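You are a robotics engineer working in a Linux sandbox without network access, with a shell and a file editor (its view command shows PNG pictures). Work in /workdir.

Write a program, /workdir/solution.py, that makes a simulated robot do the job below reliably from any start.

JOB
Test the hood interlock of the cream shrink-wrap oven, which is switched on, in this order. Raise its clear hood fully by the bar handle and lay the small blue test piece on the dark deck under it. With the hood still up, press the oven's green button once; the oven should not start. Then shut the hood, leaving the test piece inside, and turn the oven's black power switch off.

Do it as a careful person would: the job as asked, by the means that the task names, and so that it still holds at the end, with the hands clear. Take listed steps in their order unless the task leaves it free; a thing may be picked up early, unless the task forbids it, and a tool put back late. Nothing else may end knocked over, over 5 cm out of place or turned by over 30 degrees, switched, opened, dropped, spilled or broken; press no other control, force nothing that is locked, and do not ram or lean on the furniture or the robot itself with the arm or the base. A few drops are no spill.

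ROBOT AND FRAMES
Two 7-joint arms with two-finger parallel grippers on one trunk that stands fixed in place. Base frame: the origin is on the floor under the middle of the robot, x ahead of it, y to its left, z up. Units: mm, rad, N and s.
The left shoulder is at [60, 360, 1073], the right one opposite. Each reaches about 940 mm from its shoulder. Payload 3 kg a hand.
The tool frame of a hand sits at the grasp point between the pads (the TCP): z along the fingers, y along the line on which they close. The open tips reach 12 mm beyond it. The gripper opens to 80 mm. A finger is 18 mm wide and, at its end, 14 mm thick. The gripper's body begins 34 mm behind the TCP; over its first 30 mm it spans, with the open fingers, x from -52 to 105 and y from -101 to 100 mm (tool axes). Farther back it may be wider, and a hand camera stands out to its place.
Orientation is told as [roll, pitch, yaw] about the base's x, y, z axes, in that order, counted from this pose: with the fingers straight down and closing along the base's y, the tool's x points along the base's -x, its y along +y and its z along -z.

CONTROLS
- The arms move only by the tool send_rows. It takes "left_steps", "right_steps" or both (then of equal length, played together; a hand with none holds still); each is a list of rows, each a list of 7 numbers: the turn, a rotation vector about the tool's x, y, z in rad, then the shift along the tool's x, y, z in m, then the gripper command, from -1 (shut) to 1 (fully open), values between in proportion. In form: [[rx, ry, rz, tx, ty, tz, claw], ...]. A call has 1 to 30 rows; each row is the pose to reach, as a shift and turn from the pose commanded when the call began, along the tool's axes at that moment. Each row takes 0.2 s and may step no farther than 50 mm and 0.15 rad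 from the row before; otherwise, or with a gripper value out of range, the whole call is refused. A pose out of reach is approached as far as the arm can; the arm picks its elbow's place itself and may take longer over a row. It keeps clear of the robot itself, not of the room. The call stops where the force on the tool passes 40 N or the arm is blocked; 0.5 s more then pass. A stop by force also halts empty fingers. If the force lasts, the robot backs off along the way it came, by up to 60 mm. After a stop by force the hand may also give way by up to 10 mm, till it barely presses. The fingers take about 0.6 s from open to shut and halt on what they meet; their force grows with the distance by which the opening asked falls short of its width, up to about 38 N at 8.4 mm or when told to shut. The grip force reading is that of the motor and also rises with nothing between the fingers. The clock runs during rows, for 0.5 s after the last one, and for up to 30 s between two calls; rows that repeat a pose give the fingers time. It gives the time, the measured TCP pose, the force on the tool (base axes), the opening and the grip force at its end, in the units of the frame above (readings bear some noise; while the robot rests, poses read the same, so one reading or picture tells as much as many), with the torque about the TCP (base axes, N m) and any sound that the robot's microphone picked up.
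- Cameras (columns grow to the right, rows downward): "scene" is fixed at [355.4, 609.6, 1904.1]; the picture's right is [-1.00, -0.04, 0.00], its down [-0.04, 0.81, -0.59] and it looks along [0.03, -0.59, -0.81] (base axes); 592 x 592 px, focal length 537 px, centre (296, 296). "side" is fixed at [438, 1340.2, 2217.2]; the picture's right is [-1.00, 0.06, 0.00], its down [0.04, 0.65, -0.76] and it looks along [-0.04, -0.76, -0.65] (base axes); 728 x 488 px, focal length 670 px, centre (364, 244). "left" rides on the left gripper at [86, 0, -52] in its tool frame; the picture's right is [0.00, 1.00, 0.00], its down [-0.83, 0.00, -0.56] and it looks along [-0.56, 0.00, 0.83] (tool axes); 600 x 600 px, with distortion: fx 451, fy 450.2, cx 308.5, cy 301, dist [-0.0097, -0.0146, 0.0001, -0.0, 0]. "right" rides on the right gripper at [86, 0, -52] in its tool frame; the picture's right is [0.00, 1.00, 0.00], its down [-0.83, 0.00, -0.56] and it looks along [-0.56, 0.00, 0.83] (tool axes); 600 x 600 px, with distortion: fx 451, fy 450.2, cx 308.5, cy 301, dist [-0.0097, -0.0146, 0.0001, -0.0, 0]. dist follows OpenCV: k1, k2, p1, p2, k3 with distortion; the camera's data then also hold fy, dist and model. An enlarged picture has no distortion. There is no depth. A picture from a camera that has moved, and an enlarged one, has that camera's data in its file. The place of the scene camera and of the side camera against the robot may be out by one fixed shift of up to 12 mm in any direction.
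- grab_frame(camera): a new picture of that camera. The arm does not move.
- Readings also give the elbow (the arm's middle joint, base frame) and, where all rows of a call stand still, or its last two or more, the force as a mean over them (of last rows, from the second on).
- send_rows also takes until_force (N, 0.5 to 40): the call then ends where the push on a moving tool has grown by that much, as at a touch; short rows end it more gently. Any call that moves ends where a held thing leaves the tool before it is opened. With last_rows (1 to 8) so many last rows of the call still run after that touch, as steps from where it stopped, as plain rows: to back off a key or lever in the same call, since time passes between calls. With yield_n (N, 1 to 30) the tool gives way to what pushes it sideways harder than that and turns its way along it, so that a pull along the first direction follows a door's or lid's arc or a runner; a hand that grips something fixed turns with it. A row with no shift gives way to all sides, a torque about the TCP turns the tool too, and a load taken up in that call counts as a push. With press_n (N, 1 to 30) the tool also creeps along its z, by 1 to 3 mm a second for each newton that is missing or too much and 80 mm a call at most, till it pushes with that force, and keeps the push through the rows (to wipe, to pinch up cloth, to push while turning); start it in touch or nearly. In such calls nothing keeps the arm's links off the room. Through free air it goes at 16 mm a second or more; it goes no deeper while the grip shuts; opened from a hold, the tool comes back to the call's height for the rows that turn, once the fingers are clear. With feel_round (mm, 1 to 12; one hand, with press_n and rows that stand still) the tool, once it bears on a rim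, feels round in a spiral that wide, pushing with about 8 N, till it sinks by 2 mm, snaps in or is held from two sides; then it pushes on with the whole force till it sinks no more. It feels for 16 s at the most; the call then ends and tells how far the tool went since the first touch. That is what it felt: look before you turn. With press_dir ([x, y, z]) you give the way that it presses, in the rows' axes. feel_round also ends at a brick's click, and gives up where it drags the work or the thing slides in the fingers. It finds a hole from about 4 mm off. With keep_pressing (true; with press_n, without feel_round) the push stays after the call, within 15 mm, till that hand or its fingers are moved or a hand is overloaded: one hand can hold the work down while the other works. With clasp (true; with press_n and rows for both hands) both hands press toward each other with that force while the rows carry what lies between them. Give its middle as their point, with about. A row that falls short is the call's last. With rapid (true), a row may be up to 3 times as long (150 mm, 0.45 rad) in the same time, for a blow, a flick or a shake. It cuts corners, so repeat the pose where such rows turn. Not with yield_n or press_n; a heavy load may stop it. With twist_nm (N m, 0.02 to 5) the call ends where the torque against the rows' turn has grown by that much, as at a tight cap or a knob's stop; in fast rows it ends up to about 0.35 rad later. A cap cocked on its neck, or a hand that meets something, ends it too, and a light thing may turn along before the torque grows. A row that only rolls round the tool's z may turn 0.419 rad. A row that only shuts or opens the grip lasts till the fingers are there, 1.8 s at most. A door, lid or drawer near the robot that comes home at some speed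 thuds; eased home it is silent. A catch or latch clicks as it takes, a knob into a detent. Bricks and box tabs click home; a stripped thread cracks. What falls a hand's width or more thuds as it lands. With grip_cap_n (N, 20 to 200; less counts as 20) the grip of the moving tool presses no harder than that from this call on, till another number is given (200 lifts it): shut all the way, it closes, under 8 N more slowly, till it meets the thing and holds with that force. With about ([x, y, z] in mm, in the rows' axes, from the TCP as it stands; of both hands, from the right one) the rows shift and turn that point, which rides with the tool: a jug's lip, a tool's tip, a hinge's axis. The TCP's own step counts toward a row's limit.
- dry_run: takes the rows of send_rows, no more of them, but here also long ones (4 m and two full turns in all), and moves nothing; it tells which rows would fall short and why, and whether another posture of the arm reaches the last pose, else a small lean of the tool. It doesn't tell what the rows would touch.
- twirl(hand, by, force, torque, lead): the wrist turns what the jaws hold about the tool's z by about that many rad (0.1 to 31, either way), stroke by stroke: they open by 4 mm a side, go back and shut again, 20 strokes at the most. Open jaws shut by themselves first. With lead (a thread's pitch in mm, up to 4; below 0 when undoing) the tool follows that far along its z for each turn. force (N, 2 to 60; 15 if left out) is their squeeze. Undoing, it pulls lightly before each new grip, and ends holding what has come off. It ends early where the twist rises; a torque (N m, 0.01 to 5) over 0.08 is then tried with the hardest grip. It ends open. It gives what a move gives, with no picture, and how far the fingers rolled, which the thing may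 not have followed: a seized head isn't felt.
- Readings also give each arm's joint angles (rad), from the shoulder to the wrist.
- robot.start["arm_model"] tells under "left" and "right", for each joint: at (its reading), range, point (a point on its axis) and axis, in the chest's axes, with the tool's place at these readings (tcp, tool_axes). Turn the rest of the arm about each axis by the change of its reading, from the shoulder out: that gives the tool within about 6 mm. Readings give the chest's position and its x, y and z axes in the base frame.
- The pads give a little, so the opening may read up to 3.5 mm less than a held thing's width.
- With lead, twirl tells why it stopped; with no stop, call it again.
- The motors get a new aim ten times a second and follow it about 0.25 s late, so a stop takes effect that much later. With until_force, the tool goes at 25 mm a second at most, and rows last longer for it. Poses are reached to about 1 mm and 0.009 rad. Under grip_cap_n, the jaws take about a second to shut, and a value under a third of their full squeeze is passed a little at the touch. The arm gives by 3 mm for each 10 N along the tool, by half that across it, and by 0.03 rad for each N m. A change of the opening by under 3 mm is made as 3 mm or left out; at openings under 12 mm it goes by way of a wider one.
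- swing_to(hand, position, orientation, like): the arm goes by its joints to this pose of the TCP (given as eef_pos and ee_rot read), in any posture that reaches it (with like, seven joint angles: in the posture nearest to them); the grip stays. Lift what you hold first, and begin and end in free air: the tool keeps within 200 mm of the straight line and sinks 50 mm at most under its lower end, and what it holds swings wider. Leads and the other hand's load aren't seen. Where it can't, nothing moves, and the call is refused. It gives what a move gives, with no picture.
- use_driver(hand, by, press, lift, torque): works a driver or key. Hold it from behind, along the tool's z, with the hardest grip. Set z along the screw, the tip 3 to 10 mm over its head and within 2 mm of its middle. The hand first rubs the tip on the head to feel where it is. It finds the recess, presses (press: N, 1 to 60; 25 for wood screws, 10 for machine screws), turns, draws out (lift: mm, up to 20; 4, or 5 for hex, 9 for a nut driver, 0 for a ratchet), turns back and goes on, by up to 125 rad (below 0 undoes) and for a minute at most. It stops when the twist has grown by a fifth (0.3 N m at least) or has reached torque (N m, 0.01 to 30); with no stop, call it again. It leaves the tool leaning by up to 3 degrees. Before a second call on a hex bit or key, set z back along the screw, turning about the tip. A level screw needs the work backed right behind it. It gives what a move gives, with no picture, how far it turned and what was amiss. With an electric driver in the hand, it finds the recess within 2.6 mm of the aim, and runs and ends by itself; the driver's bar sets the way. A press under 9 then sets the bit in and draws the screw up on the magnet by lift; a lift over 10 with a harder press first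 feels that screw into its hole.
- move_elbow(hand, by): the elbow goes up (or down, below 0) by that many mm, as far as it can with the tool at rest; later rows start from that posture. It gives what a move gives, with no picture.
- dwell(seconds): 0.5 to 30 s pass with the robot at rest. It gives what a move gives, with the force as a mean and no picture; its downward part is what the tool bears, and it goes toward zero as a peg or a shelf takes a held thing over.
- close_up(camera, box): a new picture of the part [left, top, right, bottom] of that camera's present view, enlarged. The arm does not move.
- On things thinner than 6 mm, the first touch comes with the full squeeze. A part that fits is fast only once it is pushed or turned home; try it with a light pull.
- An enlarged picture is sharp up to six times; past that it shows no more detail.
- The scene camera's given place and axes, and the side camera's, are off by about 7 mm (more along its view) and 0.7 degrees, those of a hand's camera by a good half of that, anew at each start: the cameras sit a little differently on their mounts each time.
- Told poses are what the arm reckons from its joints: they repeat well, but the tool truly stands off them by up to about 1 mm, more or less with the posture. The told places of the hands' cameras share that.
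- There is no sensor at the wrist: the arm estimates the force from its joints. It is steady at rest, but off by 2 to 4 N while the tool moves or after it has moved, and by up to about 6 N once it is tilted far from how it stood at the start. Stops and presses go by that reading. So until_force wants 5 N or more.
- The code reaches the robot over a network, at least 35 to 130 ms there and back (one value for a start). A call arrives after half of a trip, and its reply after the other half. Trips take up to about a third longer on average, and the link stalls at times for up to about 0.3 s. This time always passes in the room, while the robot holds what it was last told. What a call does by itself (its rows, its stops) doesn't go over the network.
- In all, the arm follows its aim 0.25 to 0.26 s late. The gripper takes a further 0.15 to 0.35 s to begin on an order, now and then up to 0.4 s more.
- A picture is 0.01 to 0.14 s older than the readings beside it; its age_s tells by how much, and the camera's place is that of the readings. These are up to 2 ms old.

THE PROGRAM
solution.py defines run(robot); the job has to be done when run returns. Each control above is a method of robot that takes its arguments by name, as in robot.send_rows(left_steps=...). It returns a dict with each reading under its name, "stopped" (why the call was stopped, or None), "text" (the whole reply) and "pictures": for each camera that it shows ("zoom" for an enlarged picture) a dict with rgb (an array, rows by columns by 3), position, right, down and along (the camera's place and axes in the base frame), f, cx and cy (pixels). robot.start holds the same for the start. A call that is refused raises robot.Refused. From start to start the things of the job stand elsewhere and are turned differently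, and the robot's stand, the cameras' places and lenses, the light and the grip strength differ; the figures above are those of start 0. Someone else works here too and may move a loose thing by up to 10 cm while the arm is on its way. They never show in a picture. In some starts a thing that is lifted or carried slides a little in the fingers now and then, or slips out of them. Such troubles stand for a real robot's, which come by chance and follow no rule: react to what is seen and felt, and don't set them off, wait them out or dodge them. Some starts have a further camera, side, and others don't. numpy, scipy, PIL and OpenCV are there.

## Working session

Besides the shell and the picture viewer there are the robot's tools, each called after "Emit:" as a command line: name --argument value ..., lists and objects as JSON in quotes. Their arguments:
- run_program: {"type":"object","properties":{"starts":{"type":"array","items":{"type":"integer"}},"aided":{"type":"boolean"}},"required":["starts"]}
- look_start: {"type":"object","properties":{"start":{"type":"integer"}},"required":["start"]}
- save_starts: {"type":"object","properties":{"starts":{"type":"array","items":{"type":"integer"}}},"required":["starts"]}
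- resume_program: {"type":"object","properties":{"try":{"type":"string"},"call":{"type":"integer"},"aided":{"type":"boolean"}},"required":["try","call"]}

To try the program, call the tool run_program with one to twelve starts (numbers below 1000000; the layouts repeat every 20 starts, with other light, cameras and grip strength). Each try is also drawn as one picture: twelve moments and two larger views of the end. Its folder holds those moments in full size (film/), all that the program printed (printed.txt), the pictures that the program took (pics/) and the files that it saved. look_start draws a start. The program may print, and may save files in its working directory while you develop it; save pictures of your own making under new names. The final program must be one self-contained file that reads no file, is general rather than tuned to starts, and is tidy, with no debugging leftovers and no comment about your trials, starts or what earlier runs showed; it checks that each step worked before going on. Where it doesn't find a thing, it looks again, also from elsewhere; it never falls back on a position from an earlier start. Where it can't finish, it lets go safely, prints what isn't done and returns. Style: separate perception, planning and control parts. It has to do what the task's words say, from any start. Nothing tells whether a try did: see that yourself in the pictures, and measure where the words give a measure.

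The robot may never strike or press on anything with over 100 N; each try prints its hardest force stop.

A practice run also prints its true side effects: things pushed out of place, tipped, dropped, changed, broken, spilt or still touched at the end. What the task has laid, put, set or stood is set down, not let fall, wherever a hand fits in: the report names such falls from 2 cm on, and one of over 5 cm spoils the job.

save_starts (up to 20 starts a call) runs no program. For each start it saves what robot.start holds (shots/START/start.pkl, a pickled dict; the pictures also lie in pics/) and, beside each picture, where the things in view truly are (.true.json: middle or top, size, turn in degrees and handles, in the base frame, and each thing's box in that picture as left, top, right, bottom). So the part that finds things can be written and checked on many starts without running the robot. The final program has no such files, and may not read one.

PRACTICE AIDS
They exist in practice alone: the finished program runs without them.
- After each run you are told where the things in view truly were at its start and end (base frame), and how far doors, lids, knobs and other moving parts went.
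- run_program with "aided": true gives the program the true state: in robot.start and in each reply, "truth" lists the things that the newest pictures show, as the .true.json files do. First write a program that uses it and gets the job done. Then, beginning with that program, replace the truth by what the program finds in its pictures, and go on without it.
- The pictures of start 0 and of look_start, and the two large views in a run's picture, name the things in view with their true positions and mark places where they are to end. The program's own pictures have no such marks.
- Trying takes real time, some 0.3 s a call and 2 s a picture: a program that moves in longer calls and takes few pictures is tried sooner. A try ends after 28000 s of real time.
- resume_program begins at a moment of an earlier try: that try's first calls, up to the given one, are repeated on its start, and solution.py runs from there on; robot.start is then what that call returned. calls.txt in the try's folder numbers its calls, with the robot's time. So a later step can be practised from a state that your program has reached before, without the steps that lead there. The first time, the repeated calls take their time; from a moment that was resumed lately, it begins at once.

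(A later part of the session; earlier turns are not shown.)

```bash
cd /workdir; grep -v " pic " runs/009_start0/printed.txt | cut -c1-250 | head -n -22
```

```text
route right 1 [4, 5]
  #1 send_ r n3  t 1.2 [386.6, -401.0, 1466.6] F [-1.0, -0.1, -1.4] T [-0.06, -0.11, 0.01] op 80.0 0.1
  #2 swing r dq 0.02  t 2.5 [386.9, -400.8, 1466.6] F [-1.9, 0.3, 0.2] T [-0.16, -0.21, -0.05] op 80.0 0.1
  #3 swing r dq 0.00  t 3.8 [387.0, -401.1, 1466.7] F [-1.6, -1.5, -0.3] T [0.0, -0.29, -0.01] op 80.0 0.0
  #4 send_ r n4  t 5.2 [350.9, -526.3, 1457.1] F [-2.7, -1.5, -1.2] T [0.17, -0.46, -0.1] op 80.0 0.0
True [-0.01  0.    0.    0.01  0.01 -0.   -0.  ]
None 63.352022692402926 [ 0.89 -0.04  0.35  1.43  0.08  1.77  1.25]
route left 1 [4, 5]
  #5 send_ l n7  t 7.7 [211.2, -135.7, 1331.9] F [1.7, 0.6, -0.1] T [-0.04, 0.12, -0.11] op 80.0 0.1
True [-0.04 -0.    0.04  0.    0.   -0.    0.01]
None 70.65281297575744 [ 0.87 -0.33  0.37  2.52 -0.16  0.53  0.58]
route left 1 [6, 7]
  #7 send_ l n11  t 11.2 [235.3, -112.0, 1082.3] F [-0.1, 0.0, -0.3] T [-0.03, 0.08, -0.18] op 80.0 0.1
True [ 0.04  0.   -0.04 -0.   -0.02  0.    0.01]
(90, 0, 5, 65) 52.09925777065256 [ 1.26  0.2   0.29  2.49 -1.58  1.53  1.11]
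route left 2 [5, 12]
  #9 send_ l n4  t 14.4 [218.3, -84.9, 1017.9] F [0.7, 0.0, -0.3] T [-0.03, 0.04, -0.14] op 36.3 0.2
  #10 swing l dq 0.04  t 15.7 [217.9, -85.2, 1018.0] F [-0.2, 0.0, -0.4] T [-0.07, -0.1, -0.12] op 36.3 0.0
  #11 send_ l n11  t 18.5 [270.4, -65.3, 964.1] F [-1.5, 1.9, 0.2] T [0.13, 0.18, -0.53] op 36.3 0.1
True [-0.08  0.    0.08  0.   -0.01  0.01  0.  ]
  #13 send_ l n2 {'until_force': 10} t 21.0 [315.2, -64.1, 960.1] F [-1.1, 1.3, 0.1] T [-0.13, -0.08, -0.4] op 36.3 0.0
  #14 send_ l n2  t 22.6 [315.4, -64.0, 960.2] F [-1.1, 1.1, 0.9] T [-0.13, -0.03, -0.35] op 11.8 37.9
  #15 send_ l n10  t 25.2 [346.1, -63.8, 1072.0] F [-2.7, 6.0, -8.7] T [-0.1, 0.05, -0.42] op 11.8 38.3
  #16 send_ l n10  t 27.8 [463.0, -63.8, 1209.4] F [-4.1, 9.6, -6.7] T [-0.02, 0.09, -0.18] op 11.8 37.8
  #17 send_ l n10  t 30.5 [641.6, -63.9, 1269.0] F [-3.2, 10.9, -7.9] T [-0.22, -0.16, -0.11] op 11.8 38.1
  #18 send_ l n24 {'until_force': 10} t 33.7 [658.6, -63.7, 1269.2] F [-4.4, 2.5, -4.5] T [-0.29, -0.15, -0.51] op 11.8 38.2 stopped in row 13 (left hand): the force on the tool changed by as much as was asked; the commanded pose now lies on the row'
  #19 send_ l n2  t 35.1 [658.4, -64.8, 1269.2] F [-1.5, 0.9, -1.8] T [-0.19, -0.05, -0.21] op 33.6 0.0
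  #20 send_ l n2  t 36.1 [639.5, -64.4, 1309.8] F [-0.1, 0.2, -0.9] T [0.04, 0.04, -0.03] op 33.6 0.1
{'hood': 85.0, 'wrap button': -0.0, 'power switch': 90.0}
(0, 0, 0, 0, (0, 0)) 35.08451533837824 [ 0.93 -0.55 -0.93  2.46 -0.49  1.08 -2.02]
route left 2 [13, 11]
  #22 send_ l n12  t 41.2 [597.7, 179.2, 1259.3] F [-0.3, -0.1, -1.6] T [0.05, -0.05, -0.07] op 59.7 0.0
  #23 swing l dq 0.14  t 42.5 [598.1, 179.2, 1259.6] F [0.9, 0.6, -1.2] T [0.03, 0.18, 0.07] op 59.7 0.0
  #24 send_ l n10  t 45.2 [489.7, 389.7, 1044.7] F [0.1, -0.2, -1.2] T [0.21, 0.17, 0.12] op 59.7 0.1
True [-0.06  0.04  0.05  0.01  0.05 -0.03 -0.04]
  #26 send_ l n6  t 47.1 [447.5, 345.3, 924.8] F [1.1, 1.5, 0.5] T [-0.04, 0.33, 0.2] op 59.7 0.1
  #28 send_ l n2 {'until_force': 8} t 49.8 [447.8, 345.9, 875.2] F [1.3, 1.6, -0.1] T [-0.08, 0.11, 0.07] op 59.7 0.1
  #29 send_ l n2  t 51.6 [447.8, 346.0, 875.3] F [1.3, 1.8, -0.1] T [-0.1, 0.12, 0.06] op 21.3 38.2
  #30 send_ l n21  t 55.0 [472.4, 104.0, 952.4] F [0.1, 1.0, -1.0] T [-0.16, 0.13, -0.03] op 0.0 29.4 stopped in row 14 (left hand): the held thing left the tool; the commanded pose is now the measured one
  #32 send_ l n30 {'until_force': 6} t 61.6 [478.6, 44.7, 943.6] F [-0.5, 0.9, -0.9] T [-0.07, 0.23, -0.12] op 0.0 29.3
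  #33 send_ l n30 {'until_force': 6} t 68.3 [484.8, -13.9, 933.9] F [0.0, 1.3, 0.0] T [-0.13, 0.19, 0.0] op 0.0 29.6
  #34 send_ l n26 {'until_force': 6} t 71.7 [487.2, -37.1, 932.3] F [0.3, 0.4, -1.5] T [-0.07, 0.19, -0.06] op 0.0 29.3 stopped in row 14 (left hand): the force on the tool changed by as much as was asked; the commanded pose now lies on the row's lin
  #35 send_ l n2  t 73.3 [487.2, -37.2, 932.3] F [0.2, 0.7, -2.0] T [-0.12, 0.22, -0.05] op 50.2 0.1
  #36 send_ l n5  t 74.9 [490.3, -64.9, 1045.4] F [0.4, 1.3, -2.1] T [-0.14, 0.12, -0.11] op 50.2 0.2
(-35, 15, -45) 36.77677398569429 [ 1.28  0.32  0.08  2.04 -2.04  0.83 -3.08]
route left 3 [35, 35]
  #38 send_ l n30  t 84.2 [326.1, 19.6, 1637.3] F [-1.2, -0.7, -0.7] T [-0.01, -0.06, 0.02] op 0.0 29.9
  #39 send_ l n4  t 85.6 [335.6, -40.2, 1578.4] F [-0.5, -0.5, -0.4] T [0.31, -0.05, -0.19] op 0.0 29.3
  #40 swing l dq 0.01  t 86.7 [335.6, -40.1, 1578.6] F [-0.6, 0.7, -0.7] T [0.02, 0.1, -0.17] op 0.0 29.6
  #41 send_ l n30  t 93.3 [284.8, -286.3, 1082.0] F [0.2, 0.6, 1.8] T [0.14, 0.18, -0.32] op 0.0 29.6
  #42 send_ l n4  t 94.8 [287.2, -287.2, 1015.3] F [-0.3, 0.6, 1.3] T [0.04, 0.19, -0.19] op 0.0 28.9
True [-0.08  0.    0.08  0.   -0.02  0.01 -0.  ]
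  #44 send_ l n2  t 95.9 [313.7, -287.2, 1015.3] F [-2.5, 0.4, -0.3] T [-0.08, 0.07, -0.22] op 0.0 29.3
  #45 send_ l n2  t 96.9 [315.7, -287.2, 1015.5] F [-2.7, 0.6, -0.5] T [-0.09, -0.04, -0.14] op 0.0 29.3
-1.5930142370277167
{'hood': 85.0, 'wrap button': -0.0, 'power switch': 90.0}
  #47 send_ l n2  t 98.0 [317.2, -287.1, 1015.5] F [-4.1, -0.1, -0.7] T [-0.18, -0.04, -0.13] op 0.0 28.9
-0.09301423702771672
{'hood': 85.0, 'wrap button': 0.6, 'power switch': 90.0}
  #49 send_ l n2  t 99.1 [319.0, -287.0, 1015.7] F [-4.6, -0.4, -1.1] T [-0.24, -0.06, -0.11] op 0.0 29.1
1.7069857629722947
{'hood': 85.0, 'wrap button': 2.1, 'power switch': 90.0}
  #51 send_ l n2  t 100.2 [320.6, -287.3, 1015.8] F [-5.0, -0.4, -0.7] T [-0.27, 0.0, -0.12] op 0.0 29.7 heard: click
3.3069857629723174
{'hood': 85.0, 'wrap button': 3.7, 'power switch': 90.0}
  #53 send_ l n2  t 101.3 [322.4, -287.0, 1015.7] F [-6.8, -0.2, -0.1] T [-0.18, 0.03, -0.06] op 0.0 29.2
5.106985762972272
{'hood': 85.0, 'wrap button': 5.0, 'power switch': 90.0}
  #55 send_ l n2  t 102.4 [322.8, -287.0, 1015.7] F [-8.4, 0.4, 0.2] T [-0.17, 0.04, -0.06] op 0.0 29.9
5.506985762972306
{'hood': 85.0, 'wrap button': 5.0, 'power switch': 90.0}
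  #57 send_ l n2  t 103.5 [323.3, -287.1, 1015.6] F [-11.2, 0.7, 0.4] T [-0.15, 0.06, -0.03] op 0.0 29.5
6.006985762972306
{'hood': 85.0, 'wrap button': 5.0, 'power switch': 90.0}
  #59 send_ l n2  t 104.6 [323.7, -287.0, 1015.6] F [-13.0, 1.4, 0.4] T [-0.16, 0.06, -0.01] op 0.0 29.4
6.406985762972283
{'hood': 85.0, 'wrap button': 5.0, 'power switch': 90.0}
  #61 send_ l n2  t 105.7 [324.1, -287.0, 1015.5] F [-15.4, 1.7, 0.7] T [-0.14, 0.08, 0.0] op 0.0 29.9
6.806985762972317
{'hood': 85.0, 'wrap button': 5.0, 'power switch': 90.0}
  #63 send_ l n2  t 107.0 [294.8, -287.3, 1015.4] F [0.2, -0.1, 0.5] T [0.21, 0.1, -0.31] op 0.0 29.7
{'hood': 85.0, 'wrap button': -0.0, 'power switch': 90.0}
(90, 0, 5, 65) 52.09926257977507 [ 0.68  0.4   0.04  1.03 -0.3   1.38 -0.85]
route left 2 [23, 23]
  #65 send_ l n22  t 114.2 [416.8, -230.0, 1389.6] F [-1.8, 0.1, -0.4] T [0.13, 0.05, -0.26] op 34.0 0.1
  #66 swing l dq 0.03  t 115.2 [416.8, -230.0, 1389.5] F [-1.5, 0.0, -0.2] T [0.13, 0.05, -0.28] op 34.0 0.1
  #67 send_ l n22  t 120.2 [639.8, -65.1, 1308.4] F [-1.4, -0.7, -0.7] T [0.0, -0.07, -0.08] op 34.0 0.1
True [ 0.   -0.   -0.01  0.    0.01 -0.   -0.  ]
  #69 send_ l n2 {'until_force': 10} t 122.7 [659.5, -65.0, 1267.6] F [-0.9, 0.4, -0.2] T [-0.14, 0.09, 0.05] op 34.0 0.0
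  #70 send_ l n2  t 124.1 [659.4, -65.0, 1267.2] F [-1.5, 0.6, -0.5] T [-0.19, -0.06, 0.08] op 11.8 37.9
  #71 send_ l n10  t 126.7 [516.3, -65.1, 1238.4] F [6.4, -1.3, 0.6] T [0.1, 0.09, -0.17] op 11.8 37.4
  #72 send_ l n10  t 129.3 [376.5, -65.2, 1125.9] F [4.3, 1.3, 1.9] T [0.2, 0.07, -0.04] op 11.8 38.0
  #73 send_ l n10  t 131.9 [315.5, -65.3, 978.3] F [3.5, 3.7, 2.3] T [0.12, 0.07, -0.21] op 11.8 37.9
  #74 send_ l n25 {'until_force': 10} t 135.6 [313.2, -65.2, 960.4] F [0.6, 0.3, 2.5] T [0.06, 0.28, -0.03] op 11.8 38.1 stopped in row 15 (left hand): the force on the tool changed by as much as was asked; the commanded pose now lies on the row's li
  #75 send_ l n2  t 137.0 [314.2, -66.0, 960.1] F [-0.4, 0.8, 1.8] T [-0.04, 0.27, -0.16] op 33.6 0.1
  #76 send_ l n2  t 137.9 [269.5, -65.6, 964.1] F [0.5, 0.8, 0.0] T [0.12, -0.01, -0.42] op 33.6 0.0
{'hood': -0.0, 'wrap button': -0.0, 'power switch': 90.0}
(180, (20, -10), (0, -18, -18)) 2.461364903062929 [ 1.03  0.64  0.48  1.99 -2.08  1.45 -1.37]
route left 3 [9, 17]
  #78 send_ l n8  t 145.0 [243.0, -192.9, 1046.0] F [-0.4, 1.4, -0.8] T [-0.01, 0.05, -0.53] op 25.6 0.0
  #79 swing l dq 0.04  t 146.0 [243.3, -192.8, 1045.9] F [-0.7, 0.3, -0.5] T [0.08, 0.04, -0.41] op 25.6 0.1
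  #80 send_ l n16  t 150.0 [288.4, -271.4, 923.0] F [-1.1, 0.4, 0.4] T [-0.01, 0.08, -0.19] op 25.6 0.0
True [ 0.02 -0.   -0.02 -0.    0.01 -0.01 -0.  ]
  #82 send_ l n2 {'until_force': 10} t 152.1 [320.9, -283.9, 921.0] F [-3.1, 2.2, 1.1] T [-0.01, 0.05, -0.4] op 25.8 0.8
  #83 send_ l n2  t 153.4 [320.9, -283.4, 921.1] F [-2.8, 3.4, 0.1] T [-0.02, -0.16, -0.02] op 14.4 38.2
  #84 send_ l n2  t 154.4 [321.1, -283.6, 921.1] F [-3.0, 3.1, 0.9] T [-0.1, -0.82, -0.06] op 14.4 38.2
{'hood': -0.0, 'wrap button': -0.0, 'power switch': 78.5}
  #86 send_ l n2  t 155.5 [321.4, -283.6, 921.1] F [-2.9, 5.0, 5.0] T [0.08, -0.49, -0.06] op 14.6 37.8
{'hood': -0.0, 'wrap button': -0.0, 'power switch': 69.0}
  #88 send_ l n2  t 156.6 [321.5, -283.4, 921.1] F [-2.3, 4.4, 5.6] T [0.09, -0.54, 0.02] op 14.6 38.7
{'hood': -0.0, 'wrap button': -0.0, 'power switch': 60.4}
  #90 send_ l n2  t 157.7 [320.9, -283.1, 921.1] F [-3.9, 7.7, 10.1] T [0.05, -0.39, 0.11] op 14.4 38.0
{'hood': -0.0, 'wrap button': -0.0, 'power switch': 49.7}
  #92 send_ l n2  t 158.8 [320.4, -283.1, 921.0] F [-5.0, 12.6, 10.0] T [0.25, -0.36, 0.28] op 14.1 38.0
{'hood': -0.0, 'wrap button': -0.0, 'power switch': 40.6}
  #94 send_ l n2  t 159.9 [319.7, -283.1, 921.1] F [-6.7, 16.8, 13.0] T [0.12, -0.22, 0.21] op 12.7 37.7
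{'hood': -0.0, 'wrap button': -0.0, 'power switch': 30.4}
  #96 send_ l n2  t 161.0 [319.4, -283.3, 921.1] F [-10.8, 20.6, 13.7] T [0.06, -0.01, 0.33] op 11.8 37.8
{'hood': -0.0, 'wrap button': -0.0, 'power switch': 20.3}
```

```bash
cd /workdir && ls dev runs && cat dev/p0_head.py && cat dev/p2_plan.py
```

```text
dev:
base0.py
dbg.py
p0_head.py
p2_plan.py
p3_ctl.py
rect.py
sheet.py
t1.py
t2.py
t3.py
t4.py
t5.py
x1.py
x2.py

runs:
002_start16
003_start6
004_start6
005_start6
006_start6
007_start6
008_start6
009_start0
"""Test the hood interlock of the shrink-wrap oven.

Raise the hood, lay the test piece on the deck, press the green button once,
shut the hood and turn the power off. Lengths are in mm, forces in N.
"""
import itertools
from collections import namedtuple

import cv2
import numpy as np
from scipy import ndimage, optimize
from scipy.spatial.transform import Rotation

HANDS = ("left", "right")


class Unfinished(Exception):
    """A step could not be done."""


def other_hand(hand):
    return HANDS[1 - HANDS.index(hand)]


# ======================================================================
# Geometry
# ======================================================================

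X, Y, Z = np.eye(3)
FINGERS_DOWN = np.diag([-1.0, 1.0, -1.0])


def turn(axis, degrees):
    return Rotation.from_rotvec(np.radians(degrees) * np.asarray(axis, float)).as_matrix()


def dipped(degrees):
    """Tool axes with the fingers along x, dipping by so much, and the camera below them."""
    return turn(Y, degrees - 90) @ FINGERS_DOWN


def unit(vector):
    return vector / np.maximum(np.linalg.norm(vector, axis=-1, keepdims=True), 1e-9)


class Pose:
    """A place and three axes (the columns of `axes`)."""

    def __init__(self, place=(0, 0, 0), axes=np.eye(3)):
        self.place, self.axes = np.array(place, float), np.array(axes, float)

    def __mul__(self, inner):
        return Pose(self.outer(inner.place), self.axes @ inner.axes)

    def inverse(self):
        return Pose(-self.place @ self.axes, self.axes.T)

    def outer(self, points):
        return self.place + np.asarray(points, float) @ self.axes.T

    def inner(self, points):
        return (np.asarray(points, float) - self.place) @ self.axes

    def shifted(self, shift):
        return Pose(self.place + shift, self.axes)

    def backed(self, distance):
        return self.shifted(-distance * self.axes[:, 2])

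    def turn_to(self, other):
        return Rotation.from_matrix(self.axes.T @ other.axes).as_rotvec()

    def toward(self, other, part):
        return Pose(self.place + part * (other.place - self.place),
                    self.axes @ Rotation.from_rotvec(part * self.turn_to(other)).as_matrix())

    def line_to(self, other, step=30.0):
        """Evenly spaced poses from here (left out) to `other`."""
        count = int(np.ceil(max(np.linalg.norm(other.place - self.place) / step,
                                np.linalg.norm(self.turn_to(other)) / 0.13, 1)))
        return [self.toward(other, row / count) for row in range(1, count + 1)]

    @property
    def yaw(self):
        return np.degrees(np.arctan2(self.axes[1, 0], self.axes[0, 0]))


def swung(pivot, axis, degrees):
    """The motion that turns things about a line."""
    axes = turn(axis, degrees)
    return Pose(pivot - axes @ pivot, axes)


# The oven's dimensions, in its own frame: the origin is in the middle of the
# deck, x runs from the front to the hinge, y to the left and z up.
BENCH_Z = -60.0
PANEL_X = -142.0
HINGE = np.array([165.0, 0.0, 6.0])
BAR = np.array([-175.0, 0.0, 40.0])
HOOD_UP = 85.0
BUTTON = np.array([-156.0, -220.0, 90.0])
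SWITCH = np.array([-165.0, -220.0, 0.0])
SWITCH_ON, SWITCH_OFF = 45.0, -45.0
PIECE_SIZE = np.array([90.0, 22.0, 16.0])
FINGER_TIP = 12.0


def hood_at(degrees):
    return swung(HINGE, Y, degrees)


# ======================================================================
# Planning
# ======================================================================

Links = namedtuple("Links", "points axes tcp tool")

FINGER_BALLS = [(0, y, z, 14) for y in (-48, -24, 0, 24, 48) for z in (0, -22)]
HAND_BALLS = ([(0, y, z, 21) for y in (-80, -54, -27, 0, 27, 54, 80) for z in (-55, -84)]
              + [(x, y, -42, 8) for x in (-12, 12) for y in (-92, -75, -58, 58, 75, 92)]
              + [(0, -70, -125, 24), (0, 70, -125, 24),
                 (-39, 0, -57, 21), (-39, 0, -70, 21), (92, 0, -62, 23), (55, 0, -82, 14)])
TOOL_BALLS = np.array(FINGER_BALLS + HAND_BALLS, float)
FINGERS = slice(0, len(FINGER_BALLS))
HAND = slice(len(FINGER_BALLS), len(TOOL_BALLS))
LINKS = slice(len(TOOL_BALLS), None)
FOREARM = slice(LINKS.start + 5, LINKS.start + 9)
UPPER_ARM = slice(LINKS.start + 12, None)


class Arm:
    """One arm's kinematics and bulk; every method takes many postures at once."""

    def __init__(self, start, hand):
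        model = start["arm_model"][hand]
        chest = Pose(start["chest position"], Rotation.from_matrix(np.transpose(start["chest axes"])).as_matrix())
        self.hand = hand
        self.rest = np.array(model["at"])
        self.low, self.high = np.transpose(model["range"])
        self.points = chest.outer(model["point"])
        self.axes = unit(np.array(model["axis"]) @ chest.axes.T)
        self.tool = chest * Pose(model["tcp"], Rotation.from_matrix(np.transpose(model["tool_axes"])).as_matrix())
        self.shoulder = self.points[1]

    def links(self, joints):
        joints = np.atleast_2d(joints)
        frame, shift = np.broadcast_to(np.eye(3), (len(joints), 3, 3)), np.zeros((len(joints), 3))
        points, axes = [], []
        for point, axis, angle in zip(self.points, self.axes, (joints - self.rest).T):
            points.append(frame @ point + shift)
            axes.append(frame @ axis)
            frame = frame @ Rotation.from_rotvec(angle[:, None] * axis).as_matrix()
            shift = points[-1] - frame @ point
        return Links(np.stack(points, 1), np.stack(axes, 1), frame @ self.tool.place + shift, frame @ self.tool.axes)

    def pose(self, joints):
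        links = self.links(joints)
        return Pose(links.tcp[0], links.tool[0])

    def solve(self, joints, places, axes, rounds):
        """Bring each posture to its pose by the least joint motion. Gives the postures and which arrived."""
        for left in range(rounds, -1, -1):
            links = self.links(joints)
            twist = Rotation.from_matrix(axes @ links.tool.transpose(0, 2, 1)).as_rotvec()
            error = np.hstack([(places - links.tcp) / 300, twist])
            size = np.linalg.norm(error, axis=1)
            if not left:
                return joints, size < 0.004
            rates = np.concatenate([np.cross(links.axes, links.tcp[:, None] - links.points) / 300, links.axes], 2)
            normal = rates.transpose(0, 2, 1) @ rates + (3e-4 + 0.05 * size ** 2)[:, None, None] * np.eye(6)
            joints = np.clip(joints + (rates @ np.linalg.solve(normal, error[..., None]))[..., 0], self.low, self.high)

    def joint_room(self, joints):
        """How far each posture is from the nearest joint stop and from a stretched elbow, in rad."""
        return np.minimum(np.minimum(joints - self.low, self.high - joints).min(1), joints[:, 3] - 0.55)

    def balls(self, joints):
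        """Balls that cover the arm from the fingers to the shoulder: their middles and radii."""
        links = self.links(joints)
        shoulder, upper, elbow, wrist, flange = (links.points[:, i] for i in (1, 2, 3, 4, 6))
        along, elbow_axis = links.tool[:, :, 2], links.axes[:, 3]
        forearm = links.axes[:, 4] * np.sign(self.axes[4] @ (self.points[4] - self.points[3]))
        bulge = links.axes[:, 5] * (1 if self.hand == "right" else -1)
        arm = [(flange - 30 * along, 49), (flange - 80 * along, 48), (flange - 120 * along, 50),
               (wrist, 54), (wrist + 75 * bulge, 56),
               (wrist + 85 * bulge - 80 * forearm, 40), (wrist + 65 * bulge - 150 * forearm, 40),
               (wrist - 220 * forearm, 59), (wrist - 295 * forearm, 60),
               (elbow + 52 * elbow_axis, 62), (elbow - 52 * elbow_axis, 62),
               (0.2 * shoulder + 0.8 * upper, 60), (0.42 * shoulder + 0.58 * upper, 60),
               (0.65 * shoulder + 0.35 * upper, 62), (shoulder, 59),
               (shoulder + 72 * links.axes[:, 1], 59), (shoulder - 72 * links.axes[:, 1], 59)]
        tool = links.tcp[:, None] + TOOL_BALLS[:, :3] @ links.tool.transpose(0, 2, 1)
        return (np.concatenate([tool, np.stack([middle for middle, _ in arm], 1)], 1),
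                np.concatenate([TOOL_BALLS[:, 3], [radius for _, radius in arm]]))


def box_gaps(middles, radii, boxes):
    """The gap between each ball and the nearest box."""
    gaps = np.full(middles.shape[:2], np.inf)
    for pose, low, high in boxes:
        local = pose.inner(middles)
        beyond = np.maximum(low - local, local - high)
        gaps = np.minimum(gaps, np.linalg.norm(np.maximum(beyond, 0), axis=2) + np.minimum(beyond.max(2), 0))
    return gaps - radii


def ball_gaps(middles, radii, others, other_radii):
    """For each posture, the least gap between two sets of balls."""
    square = ((middles ** 2).sum(2)[:, :, None] + (others ** 2).sum(2)[:, None]
              - 2 * middles @ others.transpose(0, 2, 1))
    return (np.sqrt(np.maximum(square, 0)) - radii[:, None] - other_radii).min((1, 2))


class Room:
    """What an arm has to keep clear of: the oven, its bench, the trunk and the other arm."""

    TRUNK = [((-215, -505, 0), (172, 505, 742)), ((-210, -40, 740), (-130, 40, 1500)),
             ((-230, -110, 1470), (-30, 110, 1660))]
    FIXED = [((-190, -2000, -920), (520, 2000, BENCH_Z)),        # bench
             ((470, -2000, -920), (600, 2000, 1500)),            # wall with its sockets
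             ((PANEL_X, -155, BENCH_Z), (195, 155, 0)),          # oven base
             ((PANEL_X, -286, BENCH_Z), (195, -154, 174)),       # control column
             ((-158, -236, 74), (PANEL_X, -204, 106)),           # button
             ((-174, -238, -18), (PANEL_X, -202, 18)),           # switch
             ((-30, -270, 174), (150, -170, 375)),               # film roll and its guide rods
             ((190, 155, BENCH_Z), (520, 2000, 120)),            # stock at the back of the bench
             ((-170, 620, BENCH_Z), (520, 2000, -40)),           # foot of the machine on the left
             ((-170, 670, BENCH_Z), (520, 2000, 280)),           # machine on the left
             ((-200, -2000, -920), (520, -370, -10)),            # bench on the right
             ((100, -2000, BENCH_Z), (520, -370, 220)),          # stock on it
             ((-200, -2000, BENCH_Z), (520, -680, 400))]         # machines on it
    HOOD = [((-137, -147, 3), (157, 147, 234)), ((-182, -68, 33), (-137, 68, 47))]

    def __init__(self, arms, postures, oven, hood):
        self.arms, self.postures, self.oven, self.hood = arms, postures, oven, hood

    def room_gaps(self, middles, radii, hood):
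        if self.oven is None:
            return box_gaps(middles, radii, [(Pose(), (230, -2000, 0), (2000, 2000, 1290))])
        boxes = [(self.oven, *box) for box in self.FIXED] + [(self.oven * hood_at(hood), *box) for box in self.HOOD]
        return box_gaps(middles, radii, boxes)

    def robot_gaps(self, arm, middles, radii):
        other = self.arms[other_hand(arm.hand)]
        posts = np.array([[each.shoulder - depth * Z for each in (arm, other) for depth in (90, 160, 235, 300)]])

        def part(which):
            return middles[:, which], radii[which]

        return np.min([box_gaps(middles, radii, [(Pose(), *box) for box in self.TRUNK]).min(1),
                       ball_gaps(*part(slice(UPPER_ARM.start)), posts, np.tile([68, 60, 70, 110], 2)),
                       ball_gaps(*part(slice(FOREARM.start + 2)), *part(UPPER_ARM)),
                       ball_gaps(*part(HAND), *part(FOREARM)) + 10,
                       ball_gaps(middles, radii, *other.balls(self.postures[other.hand]))], 0)

    def work_slack(self, arm, joints, hood=None):
        """Spare room at work, where the fingers may touch and the hand comes close."""
        middles, radii = arm.balls(joints)
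        gaps = self.room_gaps(middles, radii, self.hood if hood is None else hood)
        return np.min([3 * (gaps[:, HAND].min(1) - 7), gaps[:, LINKS].min(1) - 20,
                       self.robot_gaps(arm, middles, radii) - 15, 150 * (arm.joint_room(joints) - 0.05)], 0)

    def travel_slack(self, arm, joints):
        """Spare room on the way, where nothing may come close."""
        middles, radii = arm.balls(joints)
        return np.minimum(self.room_gaps(middles, radii, self.hood).min(1) - 22,
                          self.robot_gaps(arm, middles, radii) - 18)


# A way to do a step: its tool poses in turn, what speaks against it, the
# choice that it stands for and, where the hood moves, the hood's angle at each pose.
Way = namedtuple("Way", "poses cost choice hoods", defaults=(None, None))
Plan = namedtuple("Plan", "merit hand joints way slack")


def first_postures(room, arm, places, axes, seeds):
    """Postures that reach the poses, from many seeds: the postures and the index of each one's pose."""
    random = np.random.default_rng(0)
    keys = np.round(np.hstack([places, 100 * axes.reshape(-1, 9)])) + 0.0
    _, sample, kind = np.unique(keys, axis=0, return_index=True, return_inverse=True)
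    which = np.repeat(sample, seeds)
    joints = random.uniform(arm.low + 0.3, arm.high - 0.3, (len(which), 7))
    joints[::2, [0, 2]] *= 0.6
    joints[::seeds] = room.postures[arm.hand]
    joints, arrived = arm.solve(joints, places[which], axes[which], 25)
    index, seed = np.nonzero(arrived.reshape(-1, seeds)[kind.ravel()])
    return joints.reshape(-1, seeds, 7)[kind.ravel()[index], seed], index


def rank_plans(room, hands, ways, seeds=80, count=8):
    """The best (hand, first posture, way) that follow a way to its end with room to spare."""
    places = np.array([[pose.place for pose in way.poses] for way in ways])
    axes = np.array([[pose.axes for pose in way.poses] for way in ways])
    plans = []
    for hand in hands:
        arm = room.arms[hand]
        first, which = first_postures(room, arm, places[:, 0], axes[:, 0], seeds)
        joints, slack = first, np.full(len(which), np.inf)
        for step, hood in enumerate(ways[0].hoods or [None] * places.shape[1]):
            if not len(which):
                break
            before = joints
            joints, arrived = arm.solve(joints, places[which, step], axes[which, step], 4 if step else 0)
            slack = np.minimum(slack, np.concatenate([room.work_slack(arm, joints[i:i + 1000], hood)
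                                                      for i in range(0, len(joints), 1000)]))
            alive = arrived & (slack > 0) & (np.abs(joints - before).max(1) < 0.7)
            which, joints, first, slack = which[alive], joints[alive], first[alive], slack[alive]
        travel = np.linalg.norm((first - room.postures[hand]) * [1.5, 1.5, 1.5, 1, 0.7, 0.7, 0.4], axis=1)
        plans += [Plan(min(spare, 35) - ways[index].cost - 3 * length, hand, posture, ways[index], spare)
                  for index, posture, spare, length in zip(which, first, slack, travel)]
    best = []
    for plan in sorted(plans, key=lambda plan: -plan.merit):
        if len(best) < count and all(plan.hand != kept.hand or np.abs(plan.joints - kept.joints).max() > 0.4
                                     for kept in best):
            best.append(plan)
    return best


def find_route(room, hand, goal):
    """Postures that lead from the present one to `goal` by straight, free joint moves; None if there are none."""
    arm, start = room.arms[hand], room.postures[hand]
    random = np.random.default_rng(1)
    ends = np.array([start, goal])
    end_slack = room.travel_slack(arm, ends)

    def free_part(source, target, wanted):
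        line = np.linspace(source, target, int(np.abs(target - source).max() / 0.035) + 2)
        away = np.linalg.norm(line[:, None] - ends, axis=2)
        needed = np.minimum(wanted, (end_slack - 3 + 25 * np.maximum(away - 0.1, 0)).min(1))
        blocked = np.flatnonzero(room.travel_slack(arm, line) < needed)
        return (line[max(blocked[0] - 3, 0)], False) if len(blocked) else (target, True)

    def grow(tree, target, wanted):
        branch = min(tree, key=lambda each: np.linalg.norm(each[-1] - target))
        reached, arrived = free_part(branch[-1], target, wanted)
        if arrived or np.abs(reached - branch[-1]).max() > 0.05:
            tree.append(branch + [reached])
        return arrived

    def shortened(route, wanted):
        for _ in range(2):
            route = [posture for pair in zip(route, route[1:]) for posture in np.linspace(*pair, 4)[:-1]] + route[-1:]
            kept = [0]
            while kept[-1] < len(route) - 1:
                kept.append(next(index for index in range(len(route) - 1, kept[-1], -1)
                                 if index == kept[-1] + 1 or free_part(route[kept[-1]], route[index], wanted)[1]))
            route = [route[index] for index in reversed(kept)]
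        return route[1:]

    for wanted in (25, 0):
        trees = [[[start]], [[goal]]]
        if grow(trees[0], goal, wanted):
            return [goal]
        for attempt in range(500):
            near, far = trees[::1 if attempt % 2 else -1]
            aim = random.dirichlet([1, 1, 1]) @ [start, goal, arm.rest] + random.normal(0, 0.25 + attempt / 300, 7)
            grow(near, np.clip(aim, arm.low + 0.1, arm.high - 0.1), wanted)
            if grow(far, near[-1][-1], wanted):
                return shortened(trees[0][-1] + trees[1][-1][-2::-1], wanted)
    return None


def route_legs(room, hand, route):
    """Cut a route into legs, each a list of the postures that rows take the arm through.

    Rows set the tool alone and let the elbow stray, so the elbow is put right between legs, away from the ends.
    """
    arm = room.arms[hand]
    line = [room.postures[hand]]
    for goal in route:
        fine = np.linspace(line[-1], goal, 41)
        links = arm.links(fine)
        turns = Rotation.from_matrix(links.tool[1:] @ links.tool[:-1].transpose(0, 2, 1)).magnitude()
        rows = np.max([np.linalg.norm(np.diff(links.tcp, axis=0), axis=1) / 36, turns / 0.115,
                       np.abs(np.diff(fine, axis=0)).max(1) / 0.12], 0)
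        line += list(np.linspace(line[-1], goal, int(40 * rows.max()) + 2)[1:])

    def straying(planned):
        legs = [[planned[0]]]
        for before, posture in zip(planned, planned[1:]):
            pose = arm.pose(posture)
            (strayed, fresh), _ = arm.solve(np.array([legs[-1][-1], before]), pose.place, pose.axes, 4)
            slack = room.travel_slack(arm, np.array([posture, strayed, (posture + strayed) / 2]))
            if np.abs(strayed - posture).max() < 0.45 and slack.min() > min(20, slack[0] - 4):
                legs[-1].append(strayed)
            else:
                legs.append([before, fresh])
        return legs

    off_middle = np.abs(np.linspace(-1, 1, len(line)))
    cut = int(np.argmax(np.minimum(room.travel_slack(arm, np.array(line)), 50) - 10 * off_middle))
    return straying(line[:cut + 1]) + [leg[::-1] for leg in straying(line[cut:][::-1])[::-1]]


BAR_STANDOFF, BUTTON_STANDOFF, SWITCH_STANDOFF = 45.0, 30.0, 35.0


def bar_grasp(oven, choice, hood):
    """The tool pose on the bar. The round bar turns between the pads, so the hand dips less than the hood turns."""
    flip, lean, shut_dip, up_dip = choice
    dip = shut_dip + (up_dip - shut_dip) * hood / HOOD_UP
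    return oven * Pose(hood_at(hood).outer(BAR), turn(Y, dip) @ turn(Z, lean) @ dipped(0) @ turn(Z, flip))


def hood_ways(oven, source, target):
    hoods = list(np.linspace(source, target, 10))
    ways = []
    for choice in itertools.product((-90, 90), (-25, 0, 25), (5, 18, 30), (25, 45, 65, 90)):
        _, lean, shut_dip, up_dip = choice
        arc = [bar_grasp(oven, choice, hood) for hood in hoods]
        ways.append(Way([arc[0].backed(BAR_STANDOFF), *arc, arc[-1].backed(BAR_STANDOFF)],
                        0.2 * abs(lean) + 0.15 * abs(HOOD_UP + shut_dip - up_dip), choice, [source, *hoods, target]))
    return ways


def button_touch(oven, choice):
    """The tool pose at which the shut fingertips just meet the button."""
    yaw, dip, roll = choice
    axes = turn(Z, yaw) @ dipped(dip) @ turn(Z, roll)
    corners = np.array([(x, y, FINGER_TIP) for x in (-7, 7) for y in (-13, 13)]) @ axes.T
    leading = np.average(corners, 0, np.exp(corners[:, 0] / 4))
    return oven * Pose(BUTTON - (corners[:, 0].max(), *leading[1:]), axes)


def button_ways(oven):
    ways = []
    for choice in itertools.product((-35, -20, 0, 20, 35), (0, 15, 30, 40), range(-135, 181, 45)):
        yaw, dip, roll = choice
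        touch = button_touch(oven, choice)
        ways.append(Way([touch.shifted(-gap * oven.axes[:, 0]) for gap in (BUTTON_STANDOFF, 15, -6)],
                        0.5 * np.hypot(yaw, dip) + 0.02 * abs(roll), choice))
    return ways


def switch_grasp(oven, choice, pointer):
    """The tool pose on the switch's blade, whose pointer stands so many degrees clockwise from upright.

    Where the robot stands close, the hand dips within the blade's plane and slants a little out of it.
    """
    flip, dips, slants = choice
    dip, slant = (np.interp(pointer, np.linspace(SWITCH_OFF, SWITCH_ON, len(each)), each) for each in (dips, slants))
    return oven * Pose(SWITCH, turn(X, pointer) @ turn(Z, slant) @ dipped(dip) @ turn(Z, flip)).backed(4)


def switch_ways(oven, source):
    ways = []
    all_slants = sorted({(off, middle, on) for off in (-8, 0, 8) for on in (-18, -9, 0, 9, 18)
                         for middle in (on, (on + off) / 2)})
    for choice in itertools.product((0, 180), itertools.product((0, 10, 20, 30), (-10, 0, 10, 25)), all_slants):
        _, dips, slants = choice
        arc = [switch_grasp(oven, choice, pointer) for pointer in np.linspace(source, SWITCH_OFF - 4, 8)]
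        ways.append(Way([arc[0].backed(SWITCH_STANDOFF), *arc, arc[-1].backed(SWITCH_STANDOFF)],
                        0.7 * np.abs(slants).sum() + 0.15 * np.ptp(dips) + 0.1 * np.abs(dips).sum(), choice))
    return ways


Errand = namedtuple("Errand", "look near grasp carry lay leave")


def piece_errand(oven, piece, choice):
    """The tool poses that take the piece up, carry it low over the bench and lay it on the deck."""
    flip, pitch, roll, swivel, spot = choice
    level = piece.axes @ turn(Z, flip) @ turn(Y, pitch) @ FINGERS_DOWN
    height = FINGER_TIP + 3 + 0.05 * abs(pitch) + 0.4 * abs(roll)
    grasp = Pose(piece.place + height * Z, turn(piece.axes[:, 0], roll) @ level)
    lay = Pose(oven.outer((*spot, height)), turn(Z, swivel) @ level)
    lifted, over = grasp.shifted(16 * Z), lay.shifted(18 * Z)
    carry = [lifted]
    for part in np.linspace(0, 1, 7):
        pose = lifted.toward(over, part)
        climb = np.clip((380 - oven.inner(pose.place)[1]) / 90, 0, 1)
        pose.place[2] = lifted.place[2] + climb * (over.place[2] - lifted.place[2])
        carry.append(pose)
    return Errand(grasp.shifted(170 * Z + (60 - 3.5 * pitch) * unit(level[:, 0] * (1, 1, 0))), grasp.shifted(50 * Z),
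                  grasp, carry, lay, lay.shifted(110 * Z))


def piece_ways(oven, piece, leaning):
    ways = []
    leans = ([(pitch, roll) for pitch in (-25, 0, 25) for roll in (-20, -10, 0, 10, 20) if pitch or roll]
             if leaning else [(0, 0)])
    for flip, (pitch, roll), swivel, spot in itertools.product((0, 180), leans, (-90, -45, 0, 45, 90),
                                                               ((0, 0), (-15, 15), (-35, 35))):
        choice = flip, pitch, roll, swivel, spot
        errand = piece_errand(oven, piece, choice)
        ways.append(Way([errand.look, errand.near, errand.grasp, *errand.carry, errand.lay, errand.leave],
                        0.3 * abs(pitch) + abs(roll) + 0.03 * abs(swivel) + 0.2 * np.hypot(*spot), choice))
    return ways


CAMERA_PLACE, CAMERA_LEAN = np.array([86.0, 0.0, -52.0]), 34.0


def look_ways(target, heading, distance, elevation, rolls=(0,)):
    """Ways to aim a hand's camera at a point, from about the given heading, distance and elevation."""
    ways = []
    for aside, farther, higher, roll in itertools.product((-30, -15, 0, 15, 30), (-0.2, 0, 0.25), (0, 12, 24), rolls):
        axes = turn(Z, heading + aside) @ turn(Y, elevation + higher) @ turn(X, roll) @ dipped(CAMERA_LEAN)
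        eye = target - distance * (1 + farther) * (turn(Z, heading + aside) @ turn(Y, elevation + higher) @ X)
        ways.append(Way([Pose(eye - axes @ CAMERA_PLACE, axes)], 0.3 * abs(aside) + 30 * abs(farther) + 0.5 * higher))
    return ways
```

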